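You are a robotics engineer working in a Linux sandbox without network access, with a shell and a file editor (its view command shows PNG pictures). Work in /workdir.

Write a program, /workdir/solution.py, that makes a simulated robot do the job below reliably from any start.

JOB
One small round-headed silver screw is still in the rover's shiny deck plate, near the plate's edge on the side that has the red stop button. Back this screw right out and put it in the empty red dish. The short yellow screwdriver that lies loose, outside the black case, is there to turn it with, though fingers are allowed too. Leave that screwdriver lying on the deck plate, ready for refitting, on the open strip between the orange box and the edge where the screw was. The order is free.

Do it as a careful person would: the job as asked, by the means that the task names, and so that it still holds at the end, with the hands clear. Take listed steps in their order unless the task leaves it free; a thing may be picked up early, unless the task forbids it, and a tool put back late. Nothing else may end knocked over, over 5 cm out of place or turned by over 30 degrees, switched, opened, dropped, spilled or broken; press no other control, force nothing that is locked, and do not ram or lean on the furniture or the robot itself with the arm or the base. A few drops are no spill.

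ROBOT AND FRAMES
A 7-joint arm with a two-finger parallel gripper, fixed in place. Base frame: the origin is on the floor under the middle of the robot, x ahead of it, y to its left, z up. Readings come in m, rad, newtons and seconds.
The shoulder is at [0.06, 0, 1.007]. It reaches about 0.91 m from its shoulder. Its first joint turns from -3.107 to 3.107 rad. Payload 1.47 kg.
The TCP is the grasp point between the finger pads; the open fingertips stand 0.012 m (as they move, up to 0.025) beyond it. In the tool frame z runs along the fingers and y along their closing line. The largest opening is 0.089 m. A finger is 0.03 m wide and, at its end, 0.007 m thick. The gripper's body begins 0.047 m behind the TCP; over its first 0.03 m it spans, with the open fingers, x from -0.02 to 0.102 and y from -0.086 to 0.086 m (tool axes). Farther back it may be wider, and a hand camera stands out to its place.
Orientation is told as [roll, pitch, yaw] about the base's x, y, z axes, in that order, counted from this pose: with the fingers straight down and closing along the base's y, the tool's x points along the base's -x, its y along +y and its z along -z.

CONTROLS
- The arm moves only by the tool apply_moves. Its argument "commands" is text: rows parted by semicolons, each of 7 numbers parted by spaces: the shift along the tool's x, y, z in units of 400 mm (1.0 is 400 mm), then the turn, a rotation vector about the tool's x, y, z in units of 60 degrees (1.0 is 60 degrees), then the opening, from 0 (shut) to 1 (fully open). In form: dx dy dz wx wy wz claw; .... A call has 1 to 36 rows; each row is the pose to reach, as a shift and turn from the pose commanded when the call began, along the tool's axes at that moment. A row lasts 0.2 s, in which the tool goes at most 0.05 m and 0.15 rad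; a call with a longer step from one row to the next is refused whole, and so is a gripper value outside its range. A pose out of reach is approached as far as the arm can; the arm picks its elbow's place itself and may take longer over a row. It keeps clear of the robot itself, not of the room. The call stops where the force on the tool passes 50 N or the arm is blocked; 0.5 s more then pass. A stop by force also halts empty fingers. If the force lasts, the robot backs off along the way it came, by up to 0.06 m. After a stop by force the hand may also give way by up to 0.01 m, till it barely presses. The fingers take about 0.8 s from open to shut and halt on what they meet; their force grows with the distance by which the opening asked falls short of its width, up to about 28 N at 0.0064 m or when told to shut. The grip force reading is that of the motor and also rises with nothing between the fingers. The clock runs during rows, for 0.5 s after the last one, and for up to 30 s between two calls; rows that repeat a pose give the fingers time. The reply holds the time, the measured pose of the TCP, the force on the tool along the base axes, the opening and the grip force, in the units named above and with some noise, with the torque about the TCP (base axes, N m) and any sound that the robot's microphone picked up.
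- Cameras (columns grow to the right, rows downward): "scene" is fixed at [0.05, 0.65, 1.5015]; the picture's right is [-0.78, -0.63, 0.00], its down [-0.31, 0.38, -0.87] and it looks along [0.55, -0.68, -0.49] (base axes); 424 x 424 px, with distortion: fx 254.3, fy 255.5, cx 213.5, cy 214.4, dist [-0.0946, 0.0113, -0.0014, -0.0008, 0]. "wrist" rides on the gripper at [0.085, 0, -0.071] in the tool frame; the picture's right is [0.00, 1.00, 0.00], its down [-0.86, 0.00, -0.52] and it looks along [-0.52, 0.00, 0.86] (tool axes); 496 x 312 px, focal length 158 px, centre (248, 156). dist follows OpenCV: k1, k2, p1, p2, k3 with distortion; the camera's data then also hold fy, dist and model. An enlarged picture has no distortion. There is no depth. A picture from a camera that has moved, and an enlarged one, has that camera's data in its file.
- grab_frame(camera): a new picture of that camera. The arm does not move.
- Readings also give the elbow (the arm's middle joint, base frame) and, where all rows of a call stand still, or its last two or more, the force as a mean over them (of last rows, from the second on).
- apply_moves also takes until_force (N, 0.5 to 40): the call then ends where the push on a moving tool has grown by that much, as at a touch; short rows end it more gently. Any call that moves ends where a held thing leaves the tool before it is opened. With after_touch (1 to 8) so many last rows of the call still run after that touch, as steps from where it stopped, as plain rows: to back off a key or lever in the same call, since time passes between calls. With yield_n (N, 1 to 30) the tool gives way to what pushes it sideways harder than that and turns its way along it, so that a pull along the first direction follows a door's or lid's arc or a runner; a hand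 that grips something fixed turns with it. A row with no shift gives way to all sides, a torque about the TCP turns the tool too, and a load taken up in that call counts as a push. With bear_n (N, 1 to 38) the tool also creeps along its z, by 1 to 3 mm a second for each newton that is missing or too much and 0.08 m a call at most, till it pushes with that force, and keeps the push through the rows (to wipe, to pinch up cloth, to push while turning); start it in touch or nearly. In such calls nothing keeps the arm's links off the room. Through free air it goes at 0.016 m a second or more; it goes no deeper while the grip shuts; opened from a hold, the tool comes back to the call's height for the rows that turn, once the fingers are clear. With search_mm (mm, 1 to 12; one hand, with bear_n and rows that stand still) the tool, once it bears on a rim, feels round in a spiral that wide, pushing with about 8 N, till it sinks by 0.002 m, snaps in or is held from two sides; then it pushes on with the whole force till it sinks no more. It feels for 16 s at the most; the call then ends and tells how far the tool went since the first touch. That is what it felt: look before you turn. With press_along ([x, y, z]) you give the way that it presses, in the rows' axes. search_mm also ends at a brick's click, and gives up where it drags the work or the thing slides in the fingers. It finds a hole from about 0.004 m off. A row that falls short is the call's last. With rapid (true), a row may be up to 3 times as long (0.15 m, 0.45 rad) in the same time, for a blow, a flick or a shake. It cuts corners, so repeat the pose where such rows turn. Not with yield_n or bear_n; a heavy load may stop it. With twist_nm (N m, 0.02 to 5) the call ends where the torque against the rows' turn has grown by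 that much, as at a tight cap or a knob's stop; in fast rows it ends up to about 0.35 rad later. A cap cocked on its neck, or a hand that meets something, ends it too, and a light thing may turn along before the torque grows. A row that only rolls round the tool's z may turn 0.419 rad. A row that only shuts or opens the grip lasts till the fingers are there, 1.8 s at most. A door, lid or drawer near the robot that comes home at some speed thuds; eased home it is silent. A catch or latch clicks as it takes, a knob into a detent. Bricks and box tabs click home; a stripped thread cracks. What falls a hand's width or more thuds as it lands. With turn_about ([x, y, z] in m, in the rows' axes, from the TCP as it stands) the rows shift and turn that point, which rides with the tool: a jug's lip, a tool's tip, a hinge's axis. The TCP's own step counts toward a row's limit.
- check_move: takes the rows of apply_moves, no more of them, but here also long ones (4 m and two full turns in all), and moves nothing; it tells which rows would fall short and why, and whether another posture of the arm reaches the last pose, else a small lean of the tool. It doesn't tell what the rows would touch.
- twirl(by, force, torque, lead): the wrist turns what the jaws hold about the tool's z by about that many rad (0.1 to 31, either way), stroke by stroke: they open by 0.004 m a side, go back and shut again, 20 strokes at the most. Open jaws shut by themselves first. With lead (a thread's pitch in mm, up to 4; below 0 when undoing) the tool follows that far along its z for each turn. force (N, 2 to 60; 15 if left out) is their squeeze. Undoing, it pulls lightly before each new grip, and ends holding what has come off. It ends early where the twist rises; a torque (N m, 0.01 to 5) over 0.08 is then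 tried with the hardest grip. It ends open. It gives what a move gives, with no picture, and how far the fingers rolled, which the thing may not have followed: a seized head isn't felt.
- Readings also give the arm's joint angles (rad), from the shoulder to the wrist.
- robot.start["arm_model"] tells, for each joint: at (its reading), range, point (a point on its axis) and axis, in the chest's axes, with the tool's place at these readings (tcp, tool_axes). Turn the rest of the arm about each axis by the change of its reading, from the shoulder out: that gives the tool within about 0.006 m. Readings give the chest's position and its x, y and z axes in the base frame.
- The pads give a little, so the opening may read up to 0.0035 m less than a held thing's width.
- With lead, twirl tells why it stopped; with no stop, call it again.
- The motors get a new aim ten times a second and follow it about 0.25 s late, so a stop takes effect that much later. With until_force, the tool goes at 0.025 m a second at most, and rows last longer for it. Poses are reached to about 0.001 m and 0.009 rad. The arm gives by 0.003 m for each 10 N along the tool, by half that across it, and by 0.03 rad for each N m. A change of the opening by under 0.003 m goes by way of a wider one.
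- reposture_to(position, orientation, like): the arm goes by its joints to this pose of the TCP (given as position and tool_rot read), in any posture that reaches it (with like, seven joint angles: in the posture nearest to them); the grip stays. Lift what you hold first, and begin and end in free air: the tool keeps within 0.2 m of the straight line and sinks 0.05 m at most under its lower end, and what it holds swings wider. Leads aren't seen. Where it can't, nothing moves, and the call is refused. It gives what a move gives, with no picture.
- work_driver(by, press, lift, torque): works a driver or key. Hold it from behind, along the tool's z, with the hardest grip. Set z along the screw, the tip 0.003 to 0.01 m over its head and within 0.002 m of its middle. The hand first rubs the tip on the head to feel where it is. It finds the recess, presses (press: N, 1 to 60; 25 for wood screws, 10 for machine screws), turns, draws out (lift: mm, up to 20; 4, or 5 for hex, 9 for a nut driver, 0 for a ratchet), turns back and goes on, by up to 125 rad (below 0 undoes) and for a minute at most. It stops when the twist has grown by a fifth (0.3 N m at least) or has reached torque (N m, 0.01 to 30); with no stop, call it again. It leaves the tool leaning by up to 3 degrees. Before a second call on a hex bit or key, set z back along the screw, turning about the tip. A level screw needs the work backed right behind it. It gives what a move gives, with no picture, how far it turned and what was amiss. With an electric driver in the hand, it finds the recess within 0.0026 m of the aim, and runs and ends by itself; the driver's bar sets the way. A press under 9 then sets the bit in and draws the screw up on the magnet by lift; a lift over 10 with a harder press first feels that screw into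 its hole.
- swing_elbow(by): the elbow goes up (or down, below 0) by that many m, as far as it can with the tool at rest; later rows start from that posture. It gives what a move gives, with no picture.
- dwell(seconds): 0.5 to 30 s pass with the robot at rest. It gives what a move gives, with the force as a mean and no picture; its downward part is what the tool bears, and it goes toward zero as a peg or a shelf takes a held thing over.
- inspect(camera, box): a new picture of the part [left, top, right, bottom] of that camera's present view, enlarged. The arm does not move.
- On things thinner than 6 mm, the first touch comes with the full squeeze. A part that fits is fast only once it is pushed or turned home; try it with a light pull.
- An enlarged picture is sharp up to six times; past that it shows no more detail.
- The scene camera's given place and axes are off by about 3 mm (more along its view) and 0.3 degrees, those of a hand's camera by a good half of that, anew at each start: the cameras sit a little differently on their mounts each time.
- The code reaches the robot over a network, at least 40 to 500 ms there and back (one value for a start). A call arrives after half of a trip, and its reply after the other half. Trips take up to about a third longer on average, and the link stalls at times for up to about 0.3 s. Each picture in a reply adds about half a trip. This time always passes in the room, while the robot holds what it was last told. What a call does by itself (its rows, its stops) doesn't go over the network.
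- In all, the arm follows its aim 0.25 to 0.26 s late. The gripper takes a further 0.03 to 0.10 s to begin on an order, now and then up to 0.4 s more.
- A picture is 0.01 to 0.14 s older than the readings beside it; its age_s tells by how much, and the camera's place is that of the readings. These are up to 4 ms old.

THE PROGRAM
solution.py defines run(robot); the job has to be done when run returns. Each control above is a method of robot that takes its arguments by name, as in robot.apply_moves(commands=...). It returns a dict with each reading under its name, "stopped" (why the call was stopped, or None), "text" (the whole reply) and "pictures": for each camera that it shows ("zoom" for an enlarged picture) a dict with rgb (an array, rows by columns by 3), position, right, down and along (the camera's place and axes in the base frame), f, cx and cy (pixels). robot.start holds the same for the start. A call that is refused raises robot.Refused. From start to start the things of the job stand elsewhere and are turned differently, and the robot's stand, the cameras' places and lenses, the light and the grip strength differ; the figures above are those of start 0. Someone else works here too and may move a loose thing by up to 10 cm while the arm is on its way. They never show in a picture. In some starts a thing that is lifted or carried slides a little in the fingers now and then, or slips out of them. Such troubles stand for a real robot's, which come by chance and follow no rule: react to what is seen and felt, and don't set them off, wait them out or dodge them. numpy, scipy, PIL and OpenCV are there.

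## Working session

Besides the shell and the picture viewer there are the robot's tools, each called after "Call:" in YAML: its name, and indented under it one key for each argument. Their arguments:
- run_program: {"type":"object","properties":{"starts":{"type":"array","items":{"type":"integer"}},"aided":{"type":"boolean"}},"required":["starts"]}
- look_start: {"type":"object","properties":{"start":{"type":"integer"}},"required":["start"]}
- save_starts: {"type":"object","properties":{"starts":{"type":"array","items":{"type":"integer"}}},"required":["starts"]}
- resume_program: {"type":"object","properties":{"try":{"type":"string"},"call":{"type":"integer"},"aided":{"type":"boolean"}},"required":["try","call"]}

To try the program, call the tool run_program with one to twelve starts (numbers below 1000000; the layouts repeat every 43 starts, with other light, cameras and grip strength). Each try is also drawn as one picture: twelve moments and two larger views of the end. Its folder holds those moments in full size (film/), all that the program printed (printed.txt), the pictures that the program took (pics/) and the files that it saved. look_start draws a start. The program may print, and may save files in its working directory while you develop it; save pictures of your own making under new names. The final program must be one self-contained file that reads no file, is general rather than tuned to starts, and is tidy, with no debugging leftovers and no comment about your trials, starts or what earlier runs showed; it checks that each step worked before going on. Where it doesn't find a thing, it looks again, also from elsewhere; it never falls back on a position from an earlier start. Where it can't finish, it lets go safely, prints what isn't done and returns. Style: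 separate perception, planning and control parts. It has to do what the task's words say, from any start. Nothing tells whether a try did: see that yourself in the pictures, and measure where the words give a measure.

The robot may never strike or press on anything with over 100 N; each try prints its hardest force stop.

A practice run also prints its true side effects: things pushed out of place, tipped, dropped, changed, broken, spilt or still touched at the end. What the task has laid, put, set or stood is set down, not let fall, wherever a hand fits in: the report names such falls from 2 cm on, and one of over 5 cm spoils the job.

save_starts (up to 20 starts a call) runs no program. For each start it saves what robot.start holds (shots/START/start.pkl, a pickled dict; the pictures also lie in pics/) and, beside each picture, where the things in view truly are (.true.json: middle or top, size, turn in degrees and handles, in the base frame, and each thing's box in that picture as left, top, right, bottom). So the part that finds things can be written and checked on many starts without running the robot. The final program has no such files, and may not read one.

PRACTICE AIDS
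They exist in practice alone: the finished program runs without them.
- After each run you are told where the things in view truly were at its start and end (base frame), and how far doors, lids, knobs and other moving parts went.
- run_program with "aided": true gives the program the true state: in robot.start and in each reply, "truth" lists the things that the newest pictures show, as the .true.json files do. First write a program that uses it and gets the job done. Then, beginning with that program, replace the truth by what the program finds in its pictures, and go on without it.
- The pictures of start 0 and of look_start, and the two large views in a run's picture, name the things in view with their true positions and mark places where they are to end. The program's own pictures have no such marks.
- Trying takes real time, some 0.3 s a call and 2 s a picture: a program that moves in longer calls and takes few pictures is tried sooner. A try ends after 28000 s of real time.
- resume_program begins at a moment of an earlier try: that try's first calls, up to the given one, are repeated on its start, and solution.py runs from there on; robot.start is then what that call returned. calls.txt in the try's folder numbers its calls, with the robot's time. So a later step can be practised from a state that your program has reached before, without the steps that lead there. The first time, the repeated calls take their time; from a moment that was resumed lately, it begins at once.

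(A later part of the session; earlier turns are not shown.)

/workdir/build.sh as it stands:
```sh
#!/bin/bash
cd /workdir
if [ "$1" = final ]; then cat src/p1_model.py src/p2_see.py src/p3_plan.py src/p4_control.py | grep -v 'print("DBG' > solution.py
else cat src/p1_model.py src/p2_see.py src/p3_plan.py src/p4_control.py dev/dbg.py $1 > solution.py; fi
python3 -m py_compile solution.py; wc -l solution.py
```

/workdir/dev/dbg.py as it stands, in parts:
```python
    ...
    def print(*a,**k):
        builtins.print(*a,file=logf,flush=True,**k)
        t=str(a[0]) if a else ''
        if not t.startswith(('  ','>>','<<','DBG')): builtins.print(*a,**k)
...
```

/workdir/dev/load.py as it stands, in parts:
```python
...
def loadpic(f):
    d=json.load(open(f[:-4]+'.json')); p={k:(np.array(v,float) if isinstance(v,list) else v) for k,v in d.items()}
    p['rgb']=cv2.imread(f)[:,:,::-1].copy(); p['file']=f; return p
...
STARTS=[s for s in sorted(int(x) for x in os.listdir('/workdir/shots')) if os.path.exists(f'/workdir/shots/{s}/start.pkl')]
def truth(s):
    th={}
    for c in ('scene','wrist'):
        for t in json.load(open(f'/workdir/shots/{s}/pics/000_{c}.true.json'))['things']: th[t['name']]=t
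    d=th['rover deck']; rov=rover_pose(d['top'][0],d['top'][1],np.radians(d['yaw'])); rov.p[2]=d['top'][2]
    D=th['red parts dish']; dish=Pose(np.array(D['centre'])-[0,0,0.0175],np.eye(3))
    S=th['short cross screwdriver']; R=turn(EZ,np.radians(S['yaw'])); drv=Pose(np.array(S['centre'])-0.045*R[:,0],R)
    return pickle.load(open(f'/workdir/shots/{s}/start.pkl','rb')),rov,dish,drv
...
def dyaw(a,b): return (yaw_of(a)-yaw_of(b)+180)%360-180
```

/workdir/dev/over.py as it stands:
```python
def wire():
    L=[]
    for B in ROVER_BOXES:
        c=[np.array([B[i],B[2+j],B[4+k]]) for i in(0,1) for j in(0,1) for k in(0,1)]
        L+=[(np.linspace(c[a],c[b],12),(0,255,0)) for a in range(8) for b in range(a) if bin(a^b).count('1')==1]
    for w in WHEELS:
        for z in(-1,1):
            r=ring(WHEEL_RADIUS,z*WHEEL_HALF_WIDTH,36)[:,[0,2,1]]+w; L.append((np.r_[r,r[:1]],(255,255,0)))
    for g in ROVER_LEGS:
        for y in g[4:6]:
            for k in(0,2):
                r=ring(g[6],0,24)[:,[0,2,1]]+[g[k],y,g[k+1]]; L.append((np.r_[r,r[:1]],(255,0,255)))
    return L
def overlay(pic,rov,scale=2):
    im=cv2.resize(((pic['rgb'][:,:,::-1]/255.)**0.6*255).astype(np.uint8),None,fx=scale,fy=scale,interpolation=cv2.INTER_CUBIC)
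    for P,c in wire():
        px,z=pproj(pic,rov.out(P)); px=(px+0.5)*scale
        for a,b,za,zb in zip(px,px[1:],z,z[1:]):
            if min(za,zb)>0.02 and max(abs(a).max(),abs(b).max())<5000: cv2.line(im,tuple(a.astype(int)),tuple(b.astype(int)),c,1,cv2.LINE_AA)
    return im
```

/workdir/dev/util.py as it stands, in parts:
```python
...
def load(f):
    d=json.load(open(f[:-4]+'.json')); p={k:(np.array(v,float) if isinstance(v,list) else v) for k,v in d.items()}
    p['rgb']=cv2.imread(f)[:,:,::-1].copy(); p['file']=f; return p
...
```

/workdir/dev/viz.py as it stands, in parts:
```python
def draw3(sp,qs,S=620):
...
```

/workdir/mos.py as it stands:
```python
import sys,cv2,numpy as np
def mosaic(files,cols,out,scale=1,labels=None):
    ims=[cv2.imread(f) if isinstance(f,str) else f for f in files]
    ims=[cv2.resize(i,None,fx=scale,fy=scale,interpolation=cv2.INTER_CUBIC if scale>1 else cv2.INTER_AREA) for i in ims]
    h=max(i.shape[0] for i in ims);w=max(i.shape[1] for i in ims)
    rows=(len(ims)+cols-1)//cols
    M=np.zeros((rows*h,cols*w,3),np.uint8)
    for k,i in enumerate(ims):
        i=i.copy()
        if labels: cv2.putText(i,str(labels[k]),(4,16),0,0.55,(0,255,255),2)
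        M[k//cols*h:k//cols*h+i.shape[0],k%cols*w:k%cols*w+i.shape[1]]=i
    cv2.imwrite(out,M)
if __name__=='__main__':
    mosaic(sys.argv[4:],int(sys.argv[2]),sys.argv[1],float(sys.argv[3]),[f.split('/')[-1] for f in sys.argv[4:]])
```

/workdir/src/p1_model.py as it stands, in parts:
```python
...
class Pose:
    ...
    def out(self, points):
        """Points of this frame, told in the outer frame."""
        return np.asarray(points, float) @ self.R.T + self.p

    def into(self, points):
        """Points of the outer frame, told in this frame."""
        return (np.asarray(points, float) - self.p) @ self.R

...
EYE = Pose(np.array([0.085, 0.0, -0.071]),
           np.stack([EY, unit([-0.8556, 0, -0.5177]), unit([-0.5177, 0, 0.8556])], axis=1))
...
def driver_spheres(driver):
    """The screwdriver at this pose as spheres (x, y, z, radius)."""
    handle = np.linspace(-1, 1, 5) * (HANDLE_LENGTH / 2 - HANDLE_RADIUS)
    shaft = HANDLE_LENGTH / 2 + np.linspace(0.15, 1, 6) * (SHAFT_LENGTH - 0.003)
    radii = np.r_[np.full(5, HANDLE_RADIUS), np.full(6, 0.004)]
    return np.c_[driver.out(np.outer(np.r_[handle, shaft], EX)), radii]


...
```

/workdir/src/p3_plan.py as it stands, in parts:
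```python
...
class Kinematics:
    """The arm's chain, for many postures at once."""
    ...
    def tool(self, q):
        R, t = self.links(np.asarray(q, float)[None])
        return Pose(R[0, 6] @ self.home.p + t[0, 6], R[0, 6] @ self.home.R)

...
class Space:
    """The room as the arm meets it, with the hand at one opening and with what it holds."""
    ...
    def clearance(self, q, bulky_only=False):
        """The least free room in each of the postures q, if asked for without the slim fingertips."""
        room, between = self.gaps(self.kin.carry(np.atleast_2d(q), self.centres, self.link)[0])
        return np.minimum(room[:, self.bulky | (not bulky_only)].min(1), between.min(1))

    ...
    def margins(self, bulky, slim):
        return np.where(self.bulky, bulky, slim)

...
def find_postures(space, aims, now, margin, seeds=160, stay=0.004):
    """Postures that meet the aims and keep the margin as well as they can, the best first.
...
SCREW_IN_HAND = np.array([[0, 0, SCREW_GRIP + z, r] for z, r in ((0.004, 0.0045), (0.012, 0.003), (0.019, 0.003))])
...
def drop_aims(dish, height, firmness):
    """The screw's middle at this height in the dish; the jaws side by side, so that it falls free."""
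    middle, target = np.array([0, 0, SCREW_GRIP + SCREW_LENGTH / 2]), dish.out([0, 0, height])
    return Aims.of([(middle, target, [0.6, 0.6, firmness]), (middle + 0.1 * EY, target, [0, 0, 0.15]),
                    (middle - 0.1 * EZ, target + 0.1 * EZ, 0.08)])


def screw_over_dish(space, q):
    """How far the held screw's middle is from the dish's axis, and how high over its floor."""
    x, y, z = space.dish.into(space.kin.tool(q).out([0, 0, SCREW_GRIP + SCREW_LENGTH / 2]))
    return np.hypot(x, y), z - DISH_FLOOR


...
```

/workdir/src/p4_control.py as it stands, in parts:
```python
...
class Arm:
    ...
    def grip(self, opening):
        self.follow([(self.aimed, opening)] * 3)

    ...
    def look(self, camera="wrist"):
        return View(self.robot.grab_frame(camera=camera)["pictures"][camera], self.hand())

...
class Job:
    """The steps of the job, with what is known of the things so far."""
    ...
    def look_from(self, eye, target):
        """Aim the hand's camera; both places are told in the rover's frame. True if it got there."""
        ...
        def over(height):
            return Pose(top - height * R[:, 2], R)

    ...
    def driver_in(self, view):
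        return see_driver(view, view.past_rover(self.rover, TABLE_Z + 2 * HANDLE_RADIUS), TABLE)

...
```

View /workdir/tmp/m.png

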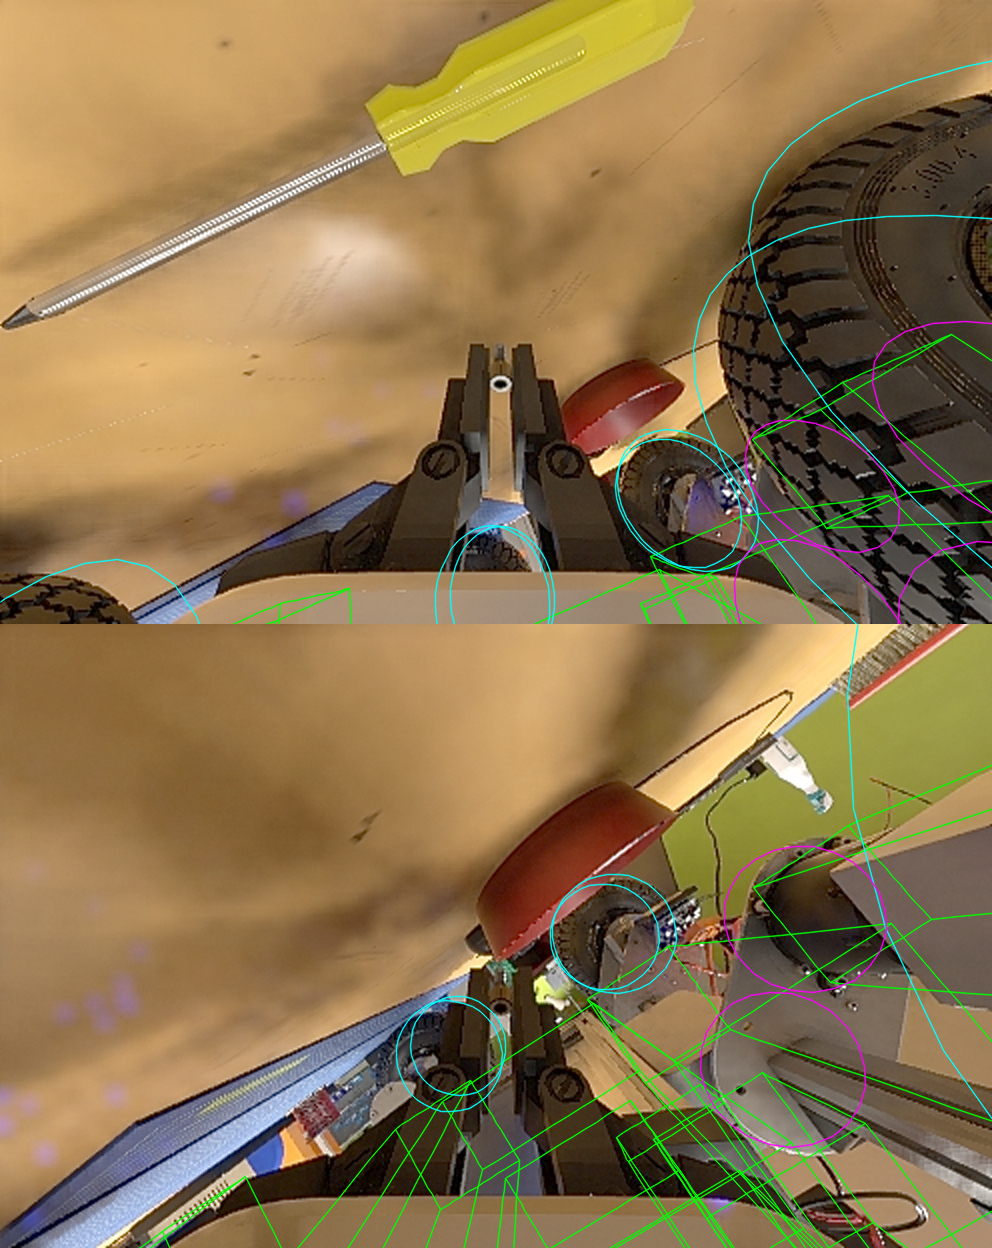

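```bash
cd /workdir; cat > tmp/h.py <<'E'
exec(open('dev/load.py').read()); exec(open('dev/viz.py').read())
for s in STARTS:
    st,rov,dish,drv=truth(s); kin=Kinematics(st)
    print(s,'shoulder',rov.into(kin.points[0]).round(2),'dish',rov.into(dish.p).round(3),'drv',rov.into(drv.p).round(2),'%.0f'%dyaw(drv,rov))
ims=[]
for s in (2,3,10,11):
    st,rov,dish,drv=truth(s); kin=Kinematics(st); now=np.array(st['joint angles']); t=time.time()
    sp=Space(kin,rov,0.014,dish=dish,loose=driver_spheres(drv),held=SCREW_IN_HAND)
    F=find_postures(sp,drop_aims(dish,0.05,1.5),now,sp.margins(0.028,0.014),1500,stay=0.001)
    print(s,'t',time.time()-t)
    for f in F[:8]:
        P=kin.tool(f.q); print('  ',f.q.round(2),'%.5f'%f.cost,np.round(screw_over_dish(sp,f.q),3),sp.clearance(f.q),sp.clearance(f.q,True),'z',(rov.R.T@P.R[:,2]).round(2),'camup %.2f jaw %.2f'%(P.R[2,0],P.R[2,1]))
    ims.append(draw3(sp,[F[0].q],S=480))
cv2.imwrite('tmp/m.png',np.concatenate(ims,0))
E
OMP_NUM_THREADS=1 python3 tmp/h.py
```

```text
0 shoulder [ 0.03 -0.66 -0.03] dish [ 0.087 -0.08  -0.307] drv [-0.08 -0.22 -0.31] 17
1 shoulder [ 0.03 -0.61 -0.03] dish [-0.037 -0.141 -0.316] drv [-0.12 -0.35 -0.3 ] 28
2 shoulder [ 0.03 -0.56 -0.04] dish [-0.164  0.    -0.328] drv [-0.09 -0.35 -0.3 ] 22
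3 shoulder [-0.31 -0.62 -0.06] dish [-0.141 -0.029 -0.325] drv [-0.11 -0.33 -0.3 ] -0
4 shoulder [ 0.08 -0.61 -0.03] dish [ 0.039 -0.063 -0.312] drv [-0.07 -0.22 -0.31] 158
5 shoulder [ 0.08 -0.66 -0.03] dish [-0.035 -0.142 -0.316] drv [-0.1  -0.33 -0.3 ] -174
6 shoulder [ 0.03 -0.63 -0.03] dish [ 0.031 -0.098 -0.31 ] drv [-0.13 -0.35 -0.3 ] 37
7 shoulder [ 0.09 -0.58 -0.03] dish [-0.036 -0.199 -0.314] drv [-0.08 -0.33 -0.3 ] 7
8 shoulder [ 0.03 -0.66 -0.03] dish [-0.038 -0.148 -0.316] drv [-0.07 -0.35 -0.3 ] 137
9 shoulder [-0.17 -0.63 -0.05] dish [ 0.048 -0.213 -0.308] drv [-0.07 -0.18 -0.31] -97
10 shoulder [-0.18 -0.63 -0.05] dish [-0.226 -0.073 -0.332] drv [-0.11 -0.33 -0.3 ] -0
11 shoulder [ 0.03 -0.61 -0.03] dish [-0.326  0.079 -0.343] drv [-0.11 -0.24 -0.31] 99
12 shoulder [ 0.14 -0.67 -0.03] dish [ 0.154 -0.259 -0.287] drv [-0.09 -0.35 -0.31] -16
14 shoulder [ 0.03 -0.66 -0.03] dish [ 0.123 -0.156 -0.265] drv [-0.12 -0.2  -0.31] -62
15 shoulder [ 0.06 -0.61 -0.03] dish [ 0.039 -0.18  -0.309] drv [-0.12 -0.33 -0.3 ] -1
16 shoulder [ 0.02 -0.62 -0.04] dish [-0.011 -0.22  -0.312] drv [-0.11 -0.33 -0.3 ] -0
17 shoulder [ 0.08 -0.61 -0.03] dish [ 0.059 -0.208 -0.307] drv [-0.1  -0.27 -0.31] 100
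18 shoulder [ 0.03 -0.56 -0.04] dish [-0.025 -0.17  -0.314] drv [-0.04 -0.35 -0.3 ] -175
19 shoulder [ 0.07 -0.62 -0.03] dish [ 0.001 -0.22  -0.311] drv [-0.11 -0.33 -0.3 ] -0
2 t 17.16212773323059
   [ 0.18  0.42  0.04  2.42  2.73  1.04 -2.04] 0.00069 [0.027 0.05 ] [0.01] [0.0221] z [-0.51  0.8  -0.31] camup 0.53 jaw -0.81
   [ 0.51  0.43 -0.28  2.43  2.74  1.08 -1.92] 0.00070 [0.027 0.05 ] [0.01] [0.0221] z [-0.51  0.79 -0.32] camup 0.53 jaw -0.81
   [-0.14  0.45  0.34  2.41  2.73  0.98 -2.17] 0.00070 [0.027 0.05 ] [0.0098] [0.0219] z [-0.5   0.81 -0.32] camup 0.53 jaw -0.81
   [ 0.87  0.5  -0.62  2.43  2.75  1.11 -1.74] 0.00072 [0.027 0.049] [0.0102] [0.0219] z [-0.52  0.78 -0.35] camup 0.51 jaw -0.81
   [-0.45  0.52  0.64  2.39  2.73  0.87 -2.32] 0.00072 [0.026 0.049] [0.0098] [0.02] z [-0.49  0.8  -0.34] camup 0.53 jaw -0.80
   [0.06 0.42 0.15 2.41 2.73 0.99 0.96] 0.00079 [0.028 0.049] [0.01] [0.0183] z [-0.49  0.8  -0.33] camup -0.61 jaw 0.75
   [ 0.52  0.43 -0.3   2.43  2.76  1.07  1.11] 0.00080 [0.028 0.05 ] [0.0109] [0.0183] z [-0.5   0.8  -0.33] camup -0.62 jaw 0.74
   [ 1.33  0.78 -1.03  2.45  2.83  1.2  -1.41] 0.00080 [0.027 0.048] [0.0105] [0.0212] z [-0.52  0.77 -0.37] camup 0.50 jaw -0.81
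3 t 16.996219635009766
   [ 1.19  0.55 -0.2   2.08  1.82  1.06 -0.03] 0.00042 [0.018 0.046] [0.016] [0.021] z [-0.42  0.78 -0.47] camup -0.75 jaw -0.53
   [ 0.85  0.55  0.17  2.08  1.73  0.9  -0.06] 0.00042 [0.019 0.046] [0.0159] [0.0211] z [-0.42  0.77 -0.47] camup -0.75 jaw -0.53
   [ 0.56  0.61  0.51  2.07  1.64  0.74 -0.08] 0.00042 [0.018 0.046] [0.0159] [0.0211] z [-0.42  0.78 -0.47] camup -0.75 jaw -0.53
   [ 1.6   0.66 -0.67  2.1   1.96  1.28  0.03] 0.00042 [0.018 0.046] [0.0159] [0.0211] z [-0.42  0.77 -0.47] camup -0.75 jaw -0.53
   [ 1.88  0.86 -1.    2.12  2.12  1.51  0.13] 0.00042 [0.019 0.046] [0.0157] [0.0211] z [-0.42  0.77 -0.47] camup -0.75 jaw -0.53
   [ 0.1   0.92  1.06  2.09  1.3   0.33 -0.03] 0.00042 [0.018 0.046] [0.0158] [0.0212] z [-0.42  0.78 -0.47] camup -0.75 jaw -0.53
   [-0.02  1.13  1.22  2.13  0.95  0.14  0.18] 0.00042 [0.018 0.046] [0.0161] [0.0209] z [-0.42  0.78 -0.47] camup -0.74 jaw -0.53
   [ 1.59  0.68 -0.65  2.07  1.99  1.31  1.35] 0.00042 [0.007 0.049] [0.0168] [0.0168] z [-0.44  0.79 -0.44] camup -0.71 jaw 0.60
10 t 16.716633319854736
   [-1.32 -1.67  1.83  0.81  0.16  1.75  1.91] 0.00082 [0.037 0.049] [0.0125] [0.0188] z [ 0.99 -0.03 -0.14] camup 0.98 jaw -0.03
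   [ 1.46  1.35 -0.14  0.78 -0.91  1.93  2.3 ] 0.00083 [0.037 0.049] [0.0125] [0.0187] z [ 0.99 -0.03 -0.14] camup 0.98 jaw -0.03
   [ 1.58  1.39 -0.45  0.78 -0.63  1.85  2.22] 0.00083 [0.037 0.049] [0.0125] [0.0188] z [ 0.99 -0.03 -0.14] camup 0.98 jaw -0.03
   [ 1.7   1.47 -0.81  0.8  -0.32  1.77  2.11] 0.00083 [0.037 0.049] [0.0125] [0.0188] z [ 0.99 -0.03 -0.14] camup 0.98 jaw -0.03
   [ 1.33  1.21  0.18  1.04 -1.19  1.92  2.44] 0.00085 [0.038 0.049] [0.0121] [0.0188] z [ 0.99  0.07 -0.14] camup 0.98 jaw -0.03
   [ 1.68  1.24 -0.48  1.09 -0.67  1.65  2.27] 0.00086 [0.038 0.049] [0.0125] [0.0191] z [ 0.99  0.08 -0.14] camup 0.98 jaw -0.01
   [-0.34  0.96  0.89  1.99  0.89  0.82 -0.19] 0.00139 [0.019 0.051] [0.0114] [0.014] z [-0.88  0.34 -0.34] camup -0.58 jaw -0.77
   [ 1.29  1.18  0.3   1.09 -1.29  1.92  2.03] 0.00143 [0.054 0.048] [0.007] [0.0208] z [ 0.98  0.14 -0.17] camup 0.90 jaw 0.37
11 t 13.28348970413208
   [ 0.69  1.24  0.01  0.62 -0.59  1.1  -1.13] 0.00111 [0.04  0.051] [0.0159] [0.0159] z [ 0.28  0.45 -0.85] camup -0.42 jaw 0.33
   [-2.31 -1.25  2.72  0.65 -0.14  1.06 -1.24] 0.00115 [0.041 0.052] [0.0165] [0.0165] z [ 0.3   0.44 -0.85] camup -0.43 jaw 0.32
   [ 0.66  1.24  0.04  0.62 -0.58  1.05  0.22] 0.00123 [0.041 0.051] [0.0162] [0.0162] z [ 0.23  0.45 -0.86] camup 0.27 jaw 0.44
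```

View /workdir/tmp/m.png

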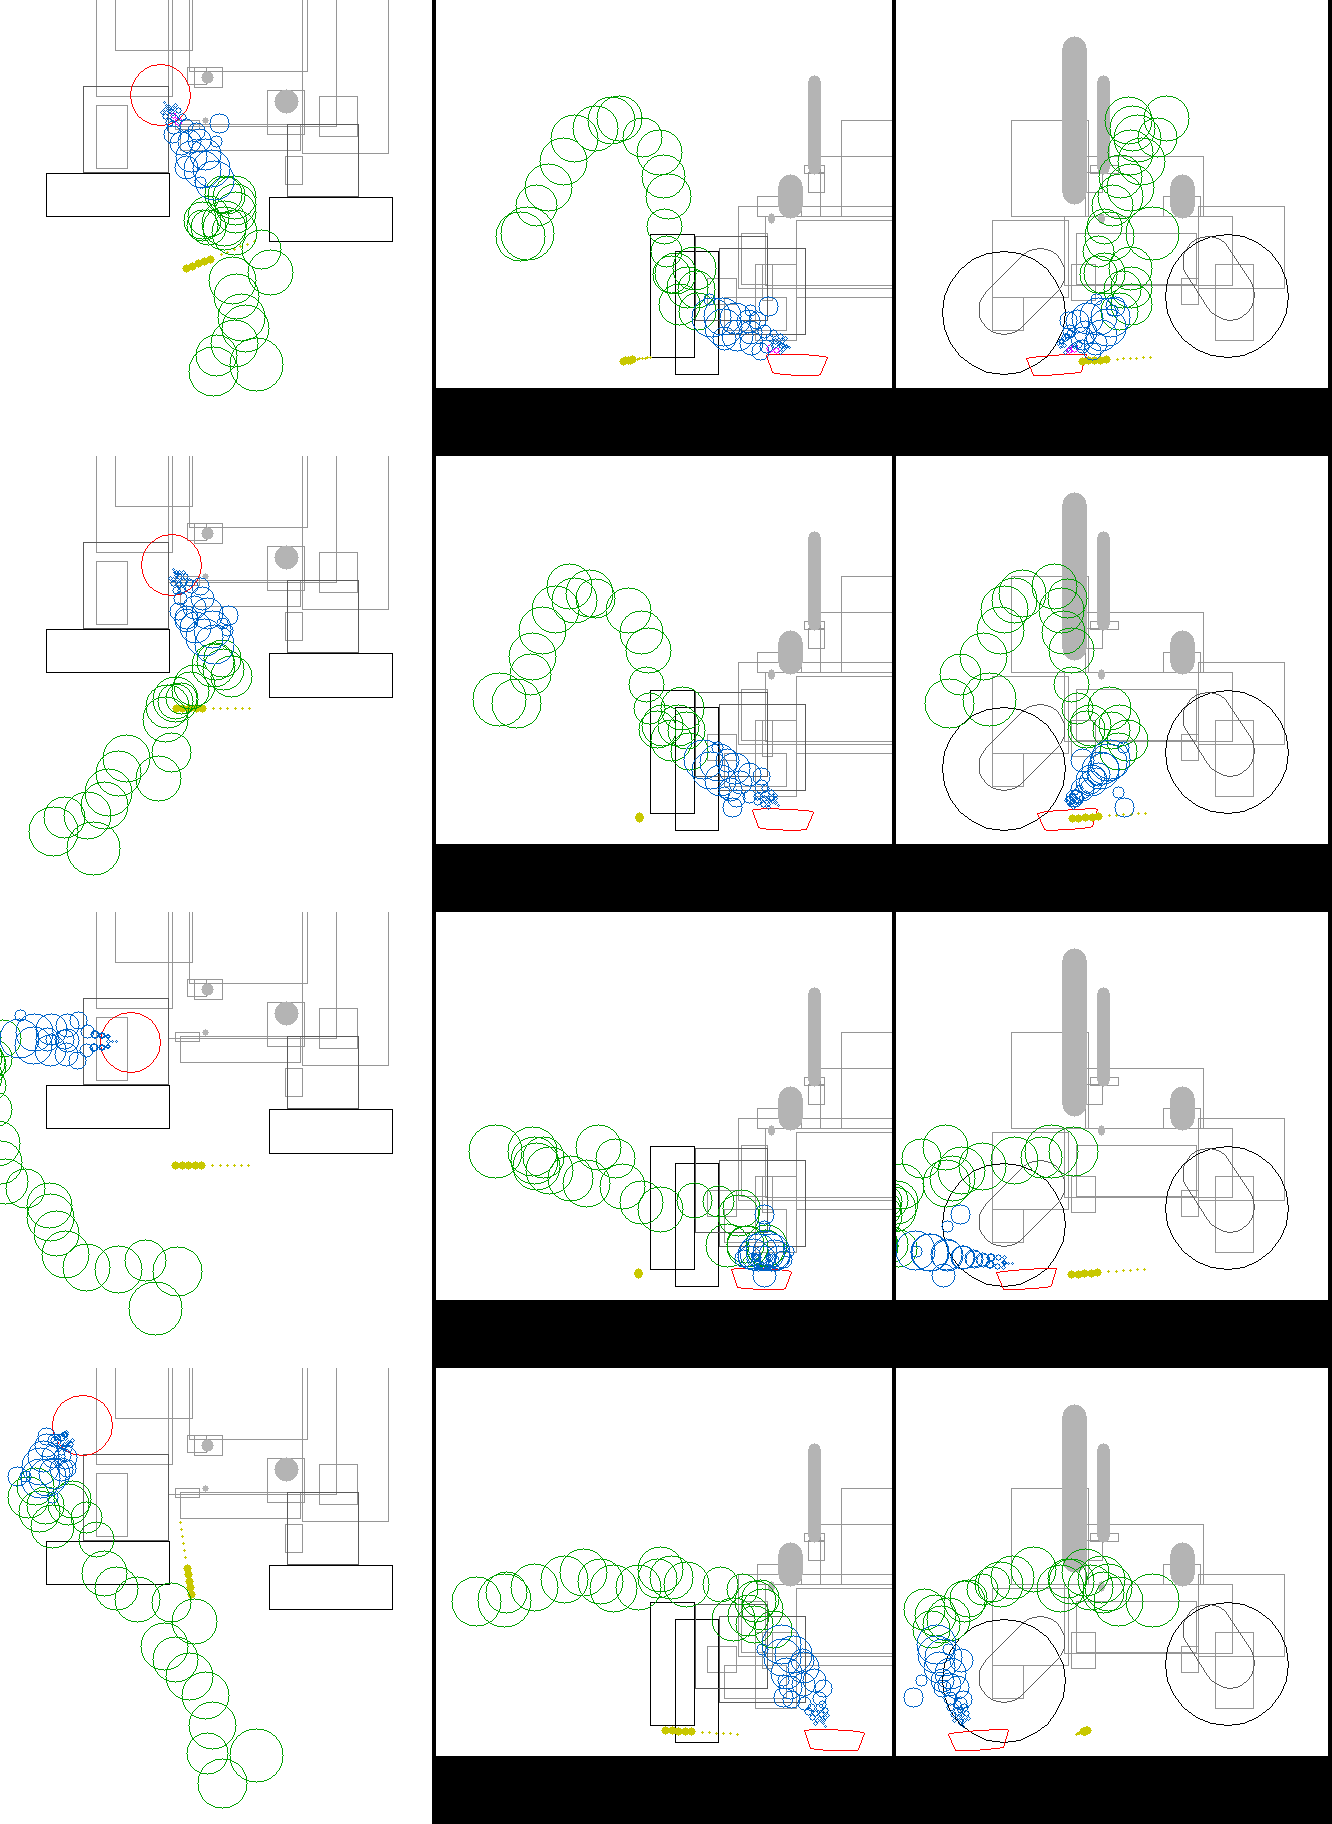

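```bash
cd /workdir; cat > dev/explore.py <<'E'

def _run(robot):
    job=Job(robot); job.rover=robot.rov; arm=job.arm
    for t in robot.start['truth']:
        if t['name']=='red parts dish': job.dish=Pose(np.array(t['centre'])-[0,0,0.0175],np.eye(3))
    for v in job.start_views: job.driver=job.driver_in(v) or job.driver
    arm.grip(0.01)
    for eye,tg in (([-0.3,-0.2,0.15],[-0.27,0.03,-0.15]),([-0.42,-0.1,0.1],[-0.27,0.03,-0.15]),([-0.5,-0.02,0.0],[-0.27,0.03,-0.15]),([-0.52,-0.08,-0.12],[-0.25,0.0,-0.2]),([-0.52,-0.08,-0.25],[-0.25,0.0,-0.22]),([-0.48,0.03,-0.24],[-0.25,-0.03,-0.22]),
        ([-0.12,-0.2,0.05],[-0.22,-0.05,-0.13]),([-0.06,-0.22,-0.1],[-0.22,-0.05,-0.17]),([-0.05,-0.22,-0.27],[-0.2,-0.03,-0.2]),([0.0,-0.15,-0.28],[-0.22,-0.05,-0.22]),([-0.08,-0.2,-0.27],[0.12,-0.1,-0.2]),([-0.04,-0.22,-0.28],[-0.02,0.1,-0.22])):
        if job.look_from(eye,tg): arm.look(); print('ok',eye,job.rover.into(arm.at.out(EYE.p)))
        else: print('no',eye)
E
./build.sh dev/explore.py
```

```text
1398 solution.py
```

Call:
run_program:
  starts: [10]
  aided: true

```text
start 10: the program ran to its end; ended at 67 s after 36 calls; force stops 0; side effects: none; picture: runs/016_start10/film.png
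truly, at the start (base frame, m): deck screw middle [0.54, 0.331, 1.073], turned -45.0 degrees; red parts dish middle [0.409, 0.448, 0.767], turned -164.0 degrees; short cross screwdriver middle [0.345, 0.15, 0.76], turned -45.0 degrees; rover deck top [0.627, 0.315, 1.068], turned -45.0 degrees; red stop button middle [0.689, 0.232, 1.138], slid to 0.0 (shut 0.0, open 0.006); rear port wheel middle [0.578, 0.014, 0.878], turned to -4.5 degrees (shut 0.0, open 360.0); helix antenna middle [0.612, 0.372, 1.324], turned -45.0 degrees
truly, at the end (base frame, m): red parts dish middle [0.409, 0.448, 0.767], turned -164.0 degrees; short cross screwdriver middle [0.345, 0.15, 0.76], turned -45.0 degrees; rover deck top [0.627, 0.315, 1.068], turned -45.0 degrees; front port wheel middle [0.283, 0.381, 0.878], turned to 2.1 degrees (shut 0.0, open 360.0); rear port wheel middle [0.578, 0.014, 0.878], turned to -4.5 degrees (shut 0.0, open 360.0); computer mouse middle [0.596, 0.474, 0.769], turned -61.0 degrees; rover middle [0.689, 0.404, 1.053], turned -45.0 degrees; red stop button middle [0.689, 0.232, 1.138], slid to 0.0 (shut 0.0, open 0.006); battery pack middle [0.798, 0.404, 1.107], turned -45.0 degrees; spool half middle [0.739, 0.577, 0.765], turned -45.0 degrees; mouse cord middle [0.45, 0.662, 0.756]; black cable loop middle [0.714, 0.448, 1.184], slid to -0.0 (shut 0.0, open 0.018)
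truly, parts that move: red stop button slides from 0 (shut) to 6 (open) mm: 0 at the start, 0 to 0 on the way, 0 at the end; rear port wheel turns from 0 (shut) to 360 (open) degrees: -4.5 at the start, -4.5 to -4.5 on the way, -4.5 at the end; camera wing knob turns from -90 (shut) to 0 (open) degrees: -0 at the start, -0 to -0 on the way, -0 at the end; camera head turns from 0 (shut) to 50 (open) degrees: -0 at the start, -0 to -0 on the way, -0 at the end; front port wheel turns from 0 (shut) to 360 (open) degrees: 2.1 at the start, 2.1 to 2.1 on the way, 2.1 at the end; black cable loop slides from 0 (shut) to 18 (open) mm: -0 at the start, -0 to -0 on the way, -0 at the end; orange box lid turns from 6 (shut) to 118 (open) degrees: 5.8 at the start, 5.8 to 5.8 on the way, 5.8 at the end; mouse scroll wheel turns from 0 (shut) to 360 (open) degrees: 0 at the start, 0 to 0 on the way, 0 at the end
no [-0.3, -0.2, 0.15]
ok [-0.42, -0.1, 0.1] [-0.4183 -0.1035  0.0987]
ok [-0.5, -0.02, 0.0] [-0.4979 -0.0217  0.0028]
ok [-0.52, -0.08, -0.12] [-0.5171 -0.0757 -0.1097]
no [-0.52, -0.08, -0.25]
ok [-0.48, 0.03, -0.24] [-0.4829  0.0026 -0.2236]
no [-0.12, -0.2, 0.05]
ok [-0.06, -0.22, -0.1] [-0.0338 -0.2509 -0.1166]
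ok [-0.05, -0.22, -0.27] [-0.104  -0.2524 -0.2708]
ok [0.0, -0.15, -0.28] [ 0.0078 -0.2079 -0.2614]
ok [-0.08, -0.2, -0.27] [-0.0846 -0.2076 -0.2682]
ok [-0.04, -0.22, -0.28] [-0.0426 -0.2229 -0.2698]
```

```bash
cd /workdir; cat > tmp/o.py <<'E'
exec(open('dev/load.py').read()); exec(open('dev/over.py').read())
st,rov,dish,drv=truth(10)
f=sorted(glob.glob('runs/016_start10/pics/*wrist.png'))[1:]
print(f)
mosaic([overlay(loadpic(x),rov) for x in f[:4]],2,'tmp/m.png')
mosaic([overlay(loadpic(x),rov) for x in f[4:8]],2,'tmp/m2.png')
E
python3 tmp/o.py; ls runs/016_start10; grep -n "REFUSED\|stopped" runs/016_start10/log.txt; head -20 runs/016_start10/log.txt
```

```text
['runs/016_start10/pics/006_wrist.png', 'runs/016_start10/pics/009_wrist.png', 'runs/016_start10/pics/011_wrist.png', 'runs/016_start10/pics/015_wrist.png', 'runs/016_start10/pics/027_wrist.png', 'runs/016_start10/pics/032_wrist.png', 'runs/016_start10/pics/038_wrist.png', 'runs/016_start10/pics/042_wrist.png', 'runs/016_start10/pics/044_wrist.png']
calls.txt
film
film.png
log.txt
pics
printed.txt
solution.py
30:   REFUSED reposture_to it found no way there; nothing moved [-1.36 -1.67  0.69  2.17  1.87  2.23  1.2 ]
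31:   REFUSED reposture_to it found no way there; nothing moved [-1.26 -1.55  0.83  1.85  1.53  2.08  0.96]
33:   REFUSED reposture_to it found no way there; nothing moved [-1.26 -1.55  0.83  1.85  1.53  2.08  0.96]
      TRUE deck screw [-0.073 -0.05   0.002] yaw 0 tilt 5 | red parts  [-0.227 -0.072 -0.315] yaw -119 tilt 0 | short cros [-0.062 -0.328 -0.3  ] yaw 0 tilt 0 | rover deck [0. 0. 0.] yaw 0 tilt None
  #1 apply t=2.5 [ 0.0437 -0.3829  0.2067] q [-1.58 -0.66  0.78  1.43  0.54  2.14  2.54] F [0.5, 0.3, 0.0] w 0.0091   
>> look_from [-0.3, -0.2, 0.15] [-0.27, 0.03, -0.15]
  #2 repos t=5.0 [-0.2934 -0.0945  0.1137] q [-0.92 -0.88  1.08  1.5   0.97  1.62  2.8 ] F [0.3, 0.5, -0.1] w 0.0091 dq 0.69  
no [-0.3, -0.2, 0.15]
>> look_from [-0.42, -0.1, 0.1] [-0.27, 0.03, -0.15]
  #3 repos t=8.4 [-0.2822 -0.0368  0.1515] q [-1.37 -1.12  0.93  0.98  1.12  1.83  2.27] F [-0.4, 1.1, 0.5] w 0.0091 dq 0.05  
  #4 repos t=9.7 [-0.4273 -0.0397  0.0086] q [-1.34 -1.41  0.81  0.71  1.21  1.95  2.01] F [0.3, -0.5, -0.6] w 0.0091 dq 0.05  
  #5 grab_fr
ok [-0.42, -0.1, 0.1] [-0.4183 -0.1035  0.0987]
>> look_from [-0.5, -0.02, 0.0] [-0.27, 0.03, -0.15]
  #6 repos t=12.9 [-0.4458 -0.0352 -0.094 ] q [-1.34 -1.74  0.63  0.67  1.15  1.9   0.98] F [0.4, 0.5, -0.9] w 0.0091 dq 0.05  
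      TRUE computer m [-0.113  0.078 -0.311] yaw -16 tilt 0
  #7 grab_fr
ok [-0.5, -0.02, 0.0] [-0.4979 -0.0217  0.0028]
>> look_from [-0.52, -0.08, -0.12] [-0.25, 0.0, -0.2]
  #8 repos t=15.3 [-0.447  -0.0673 -0.195 ] q [-1.34 -1.94  0.59  0.56  1.05  1.96  1.38] F [0.5, -0.6, -0.9] w 0.0091 dq 0.08  
  #9 grab_fr
ok [-0.52, -0.08, -0.12] [-0.5171 -0.0757 -0.1097]
>> look_from [-0.52, -0.08, -0.25] [-0.25, 0.0, -0.22]
```

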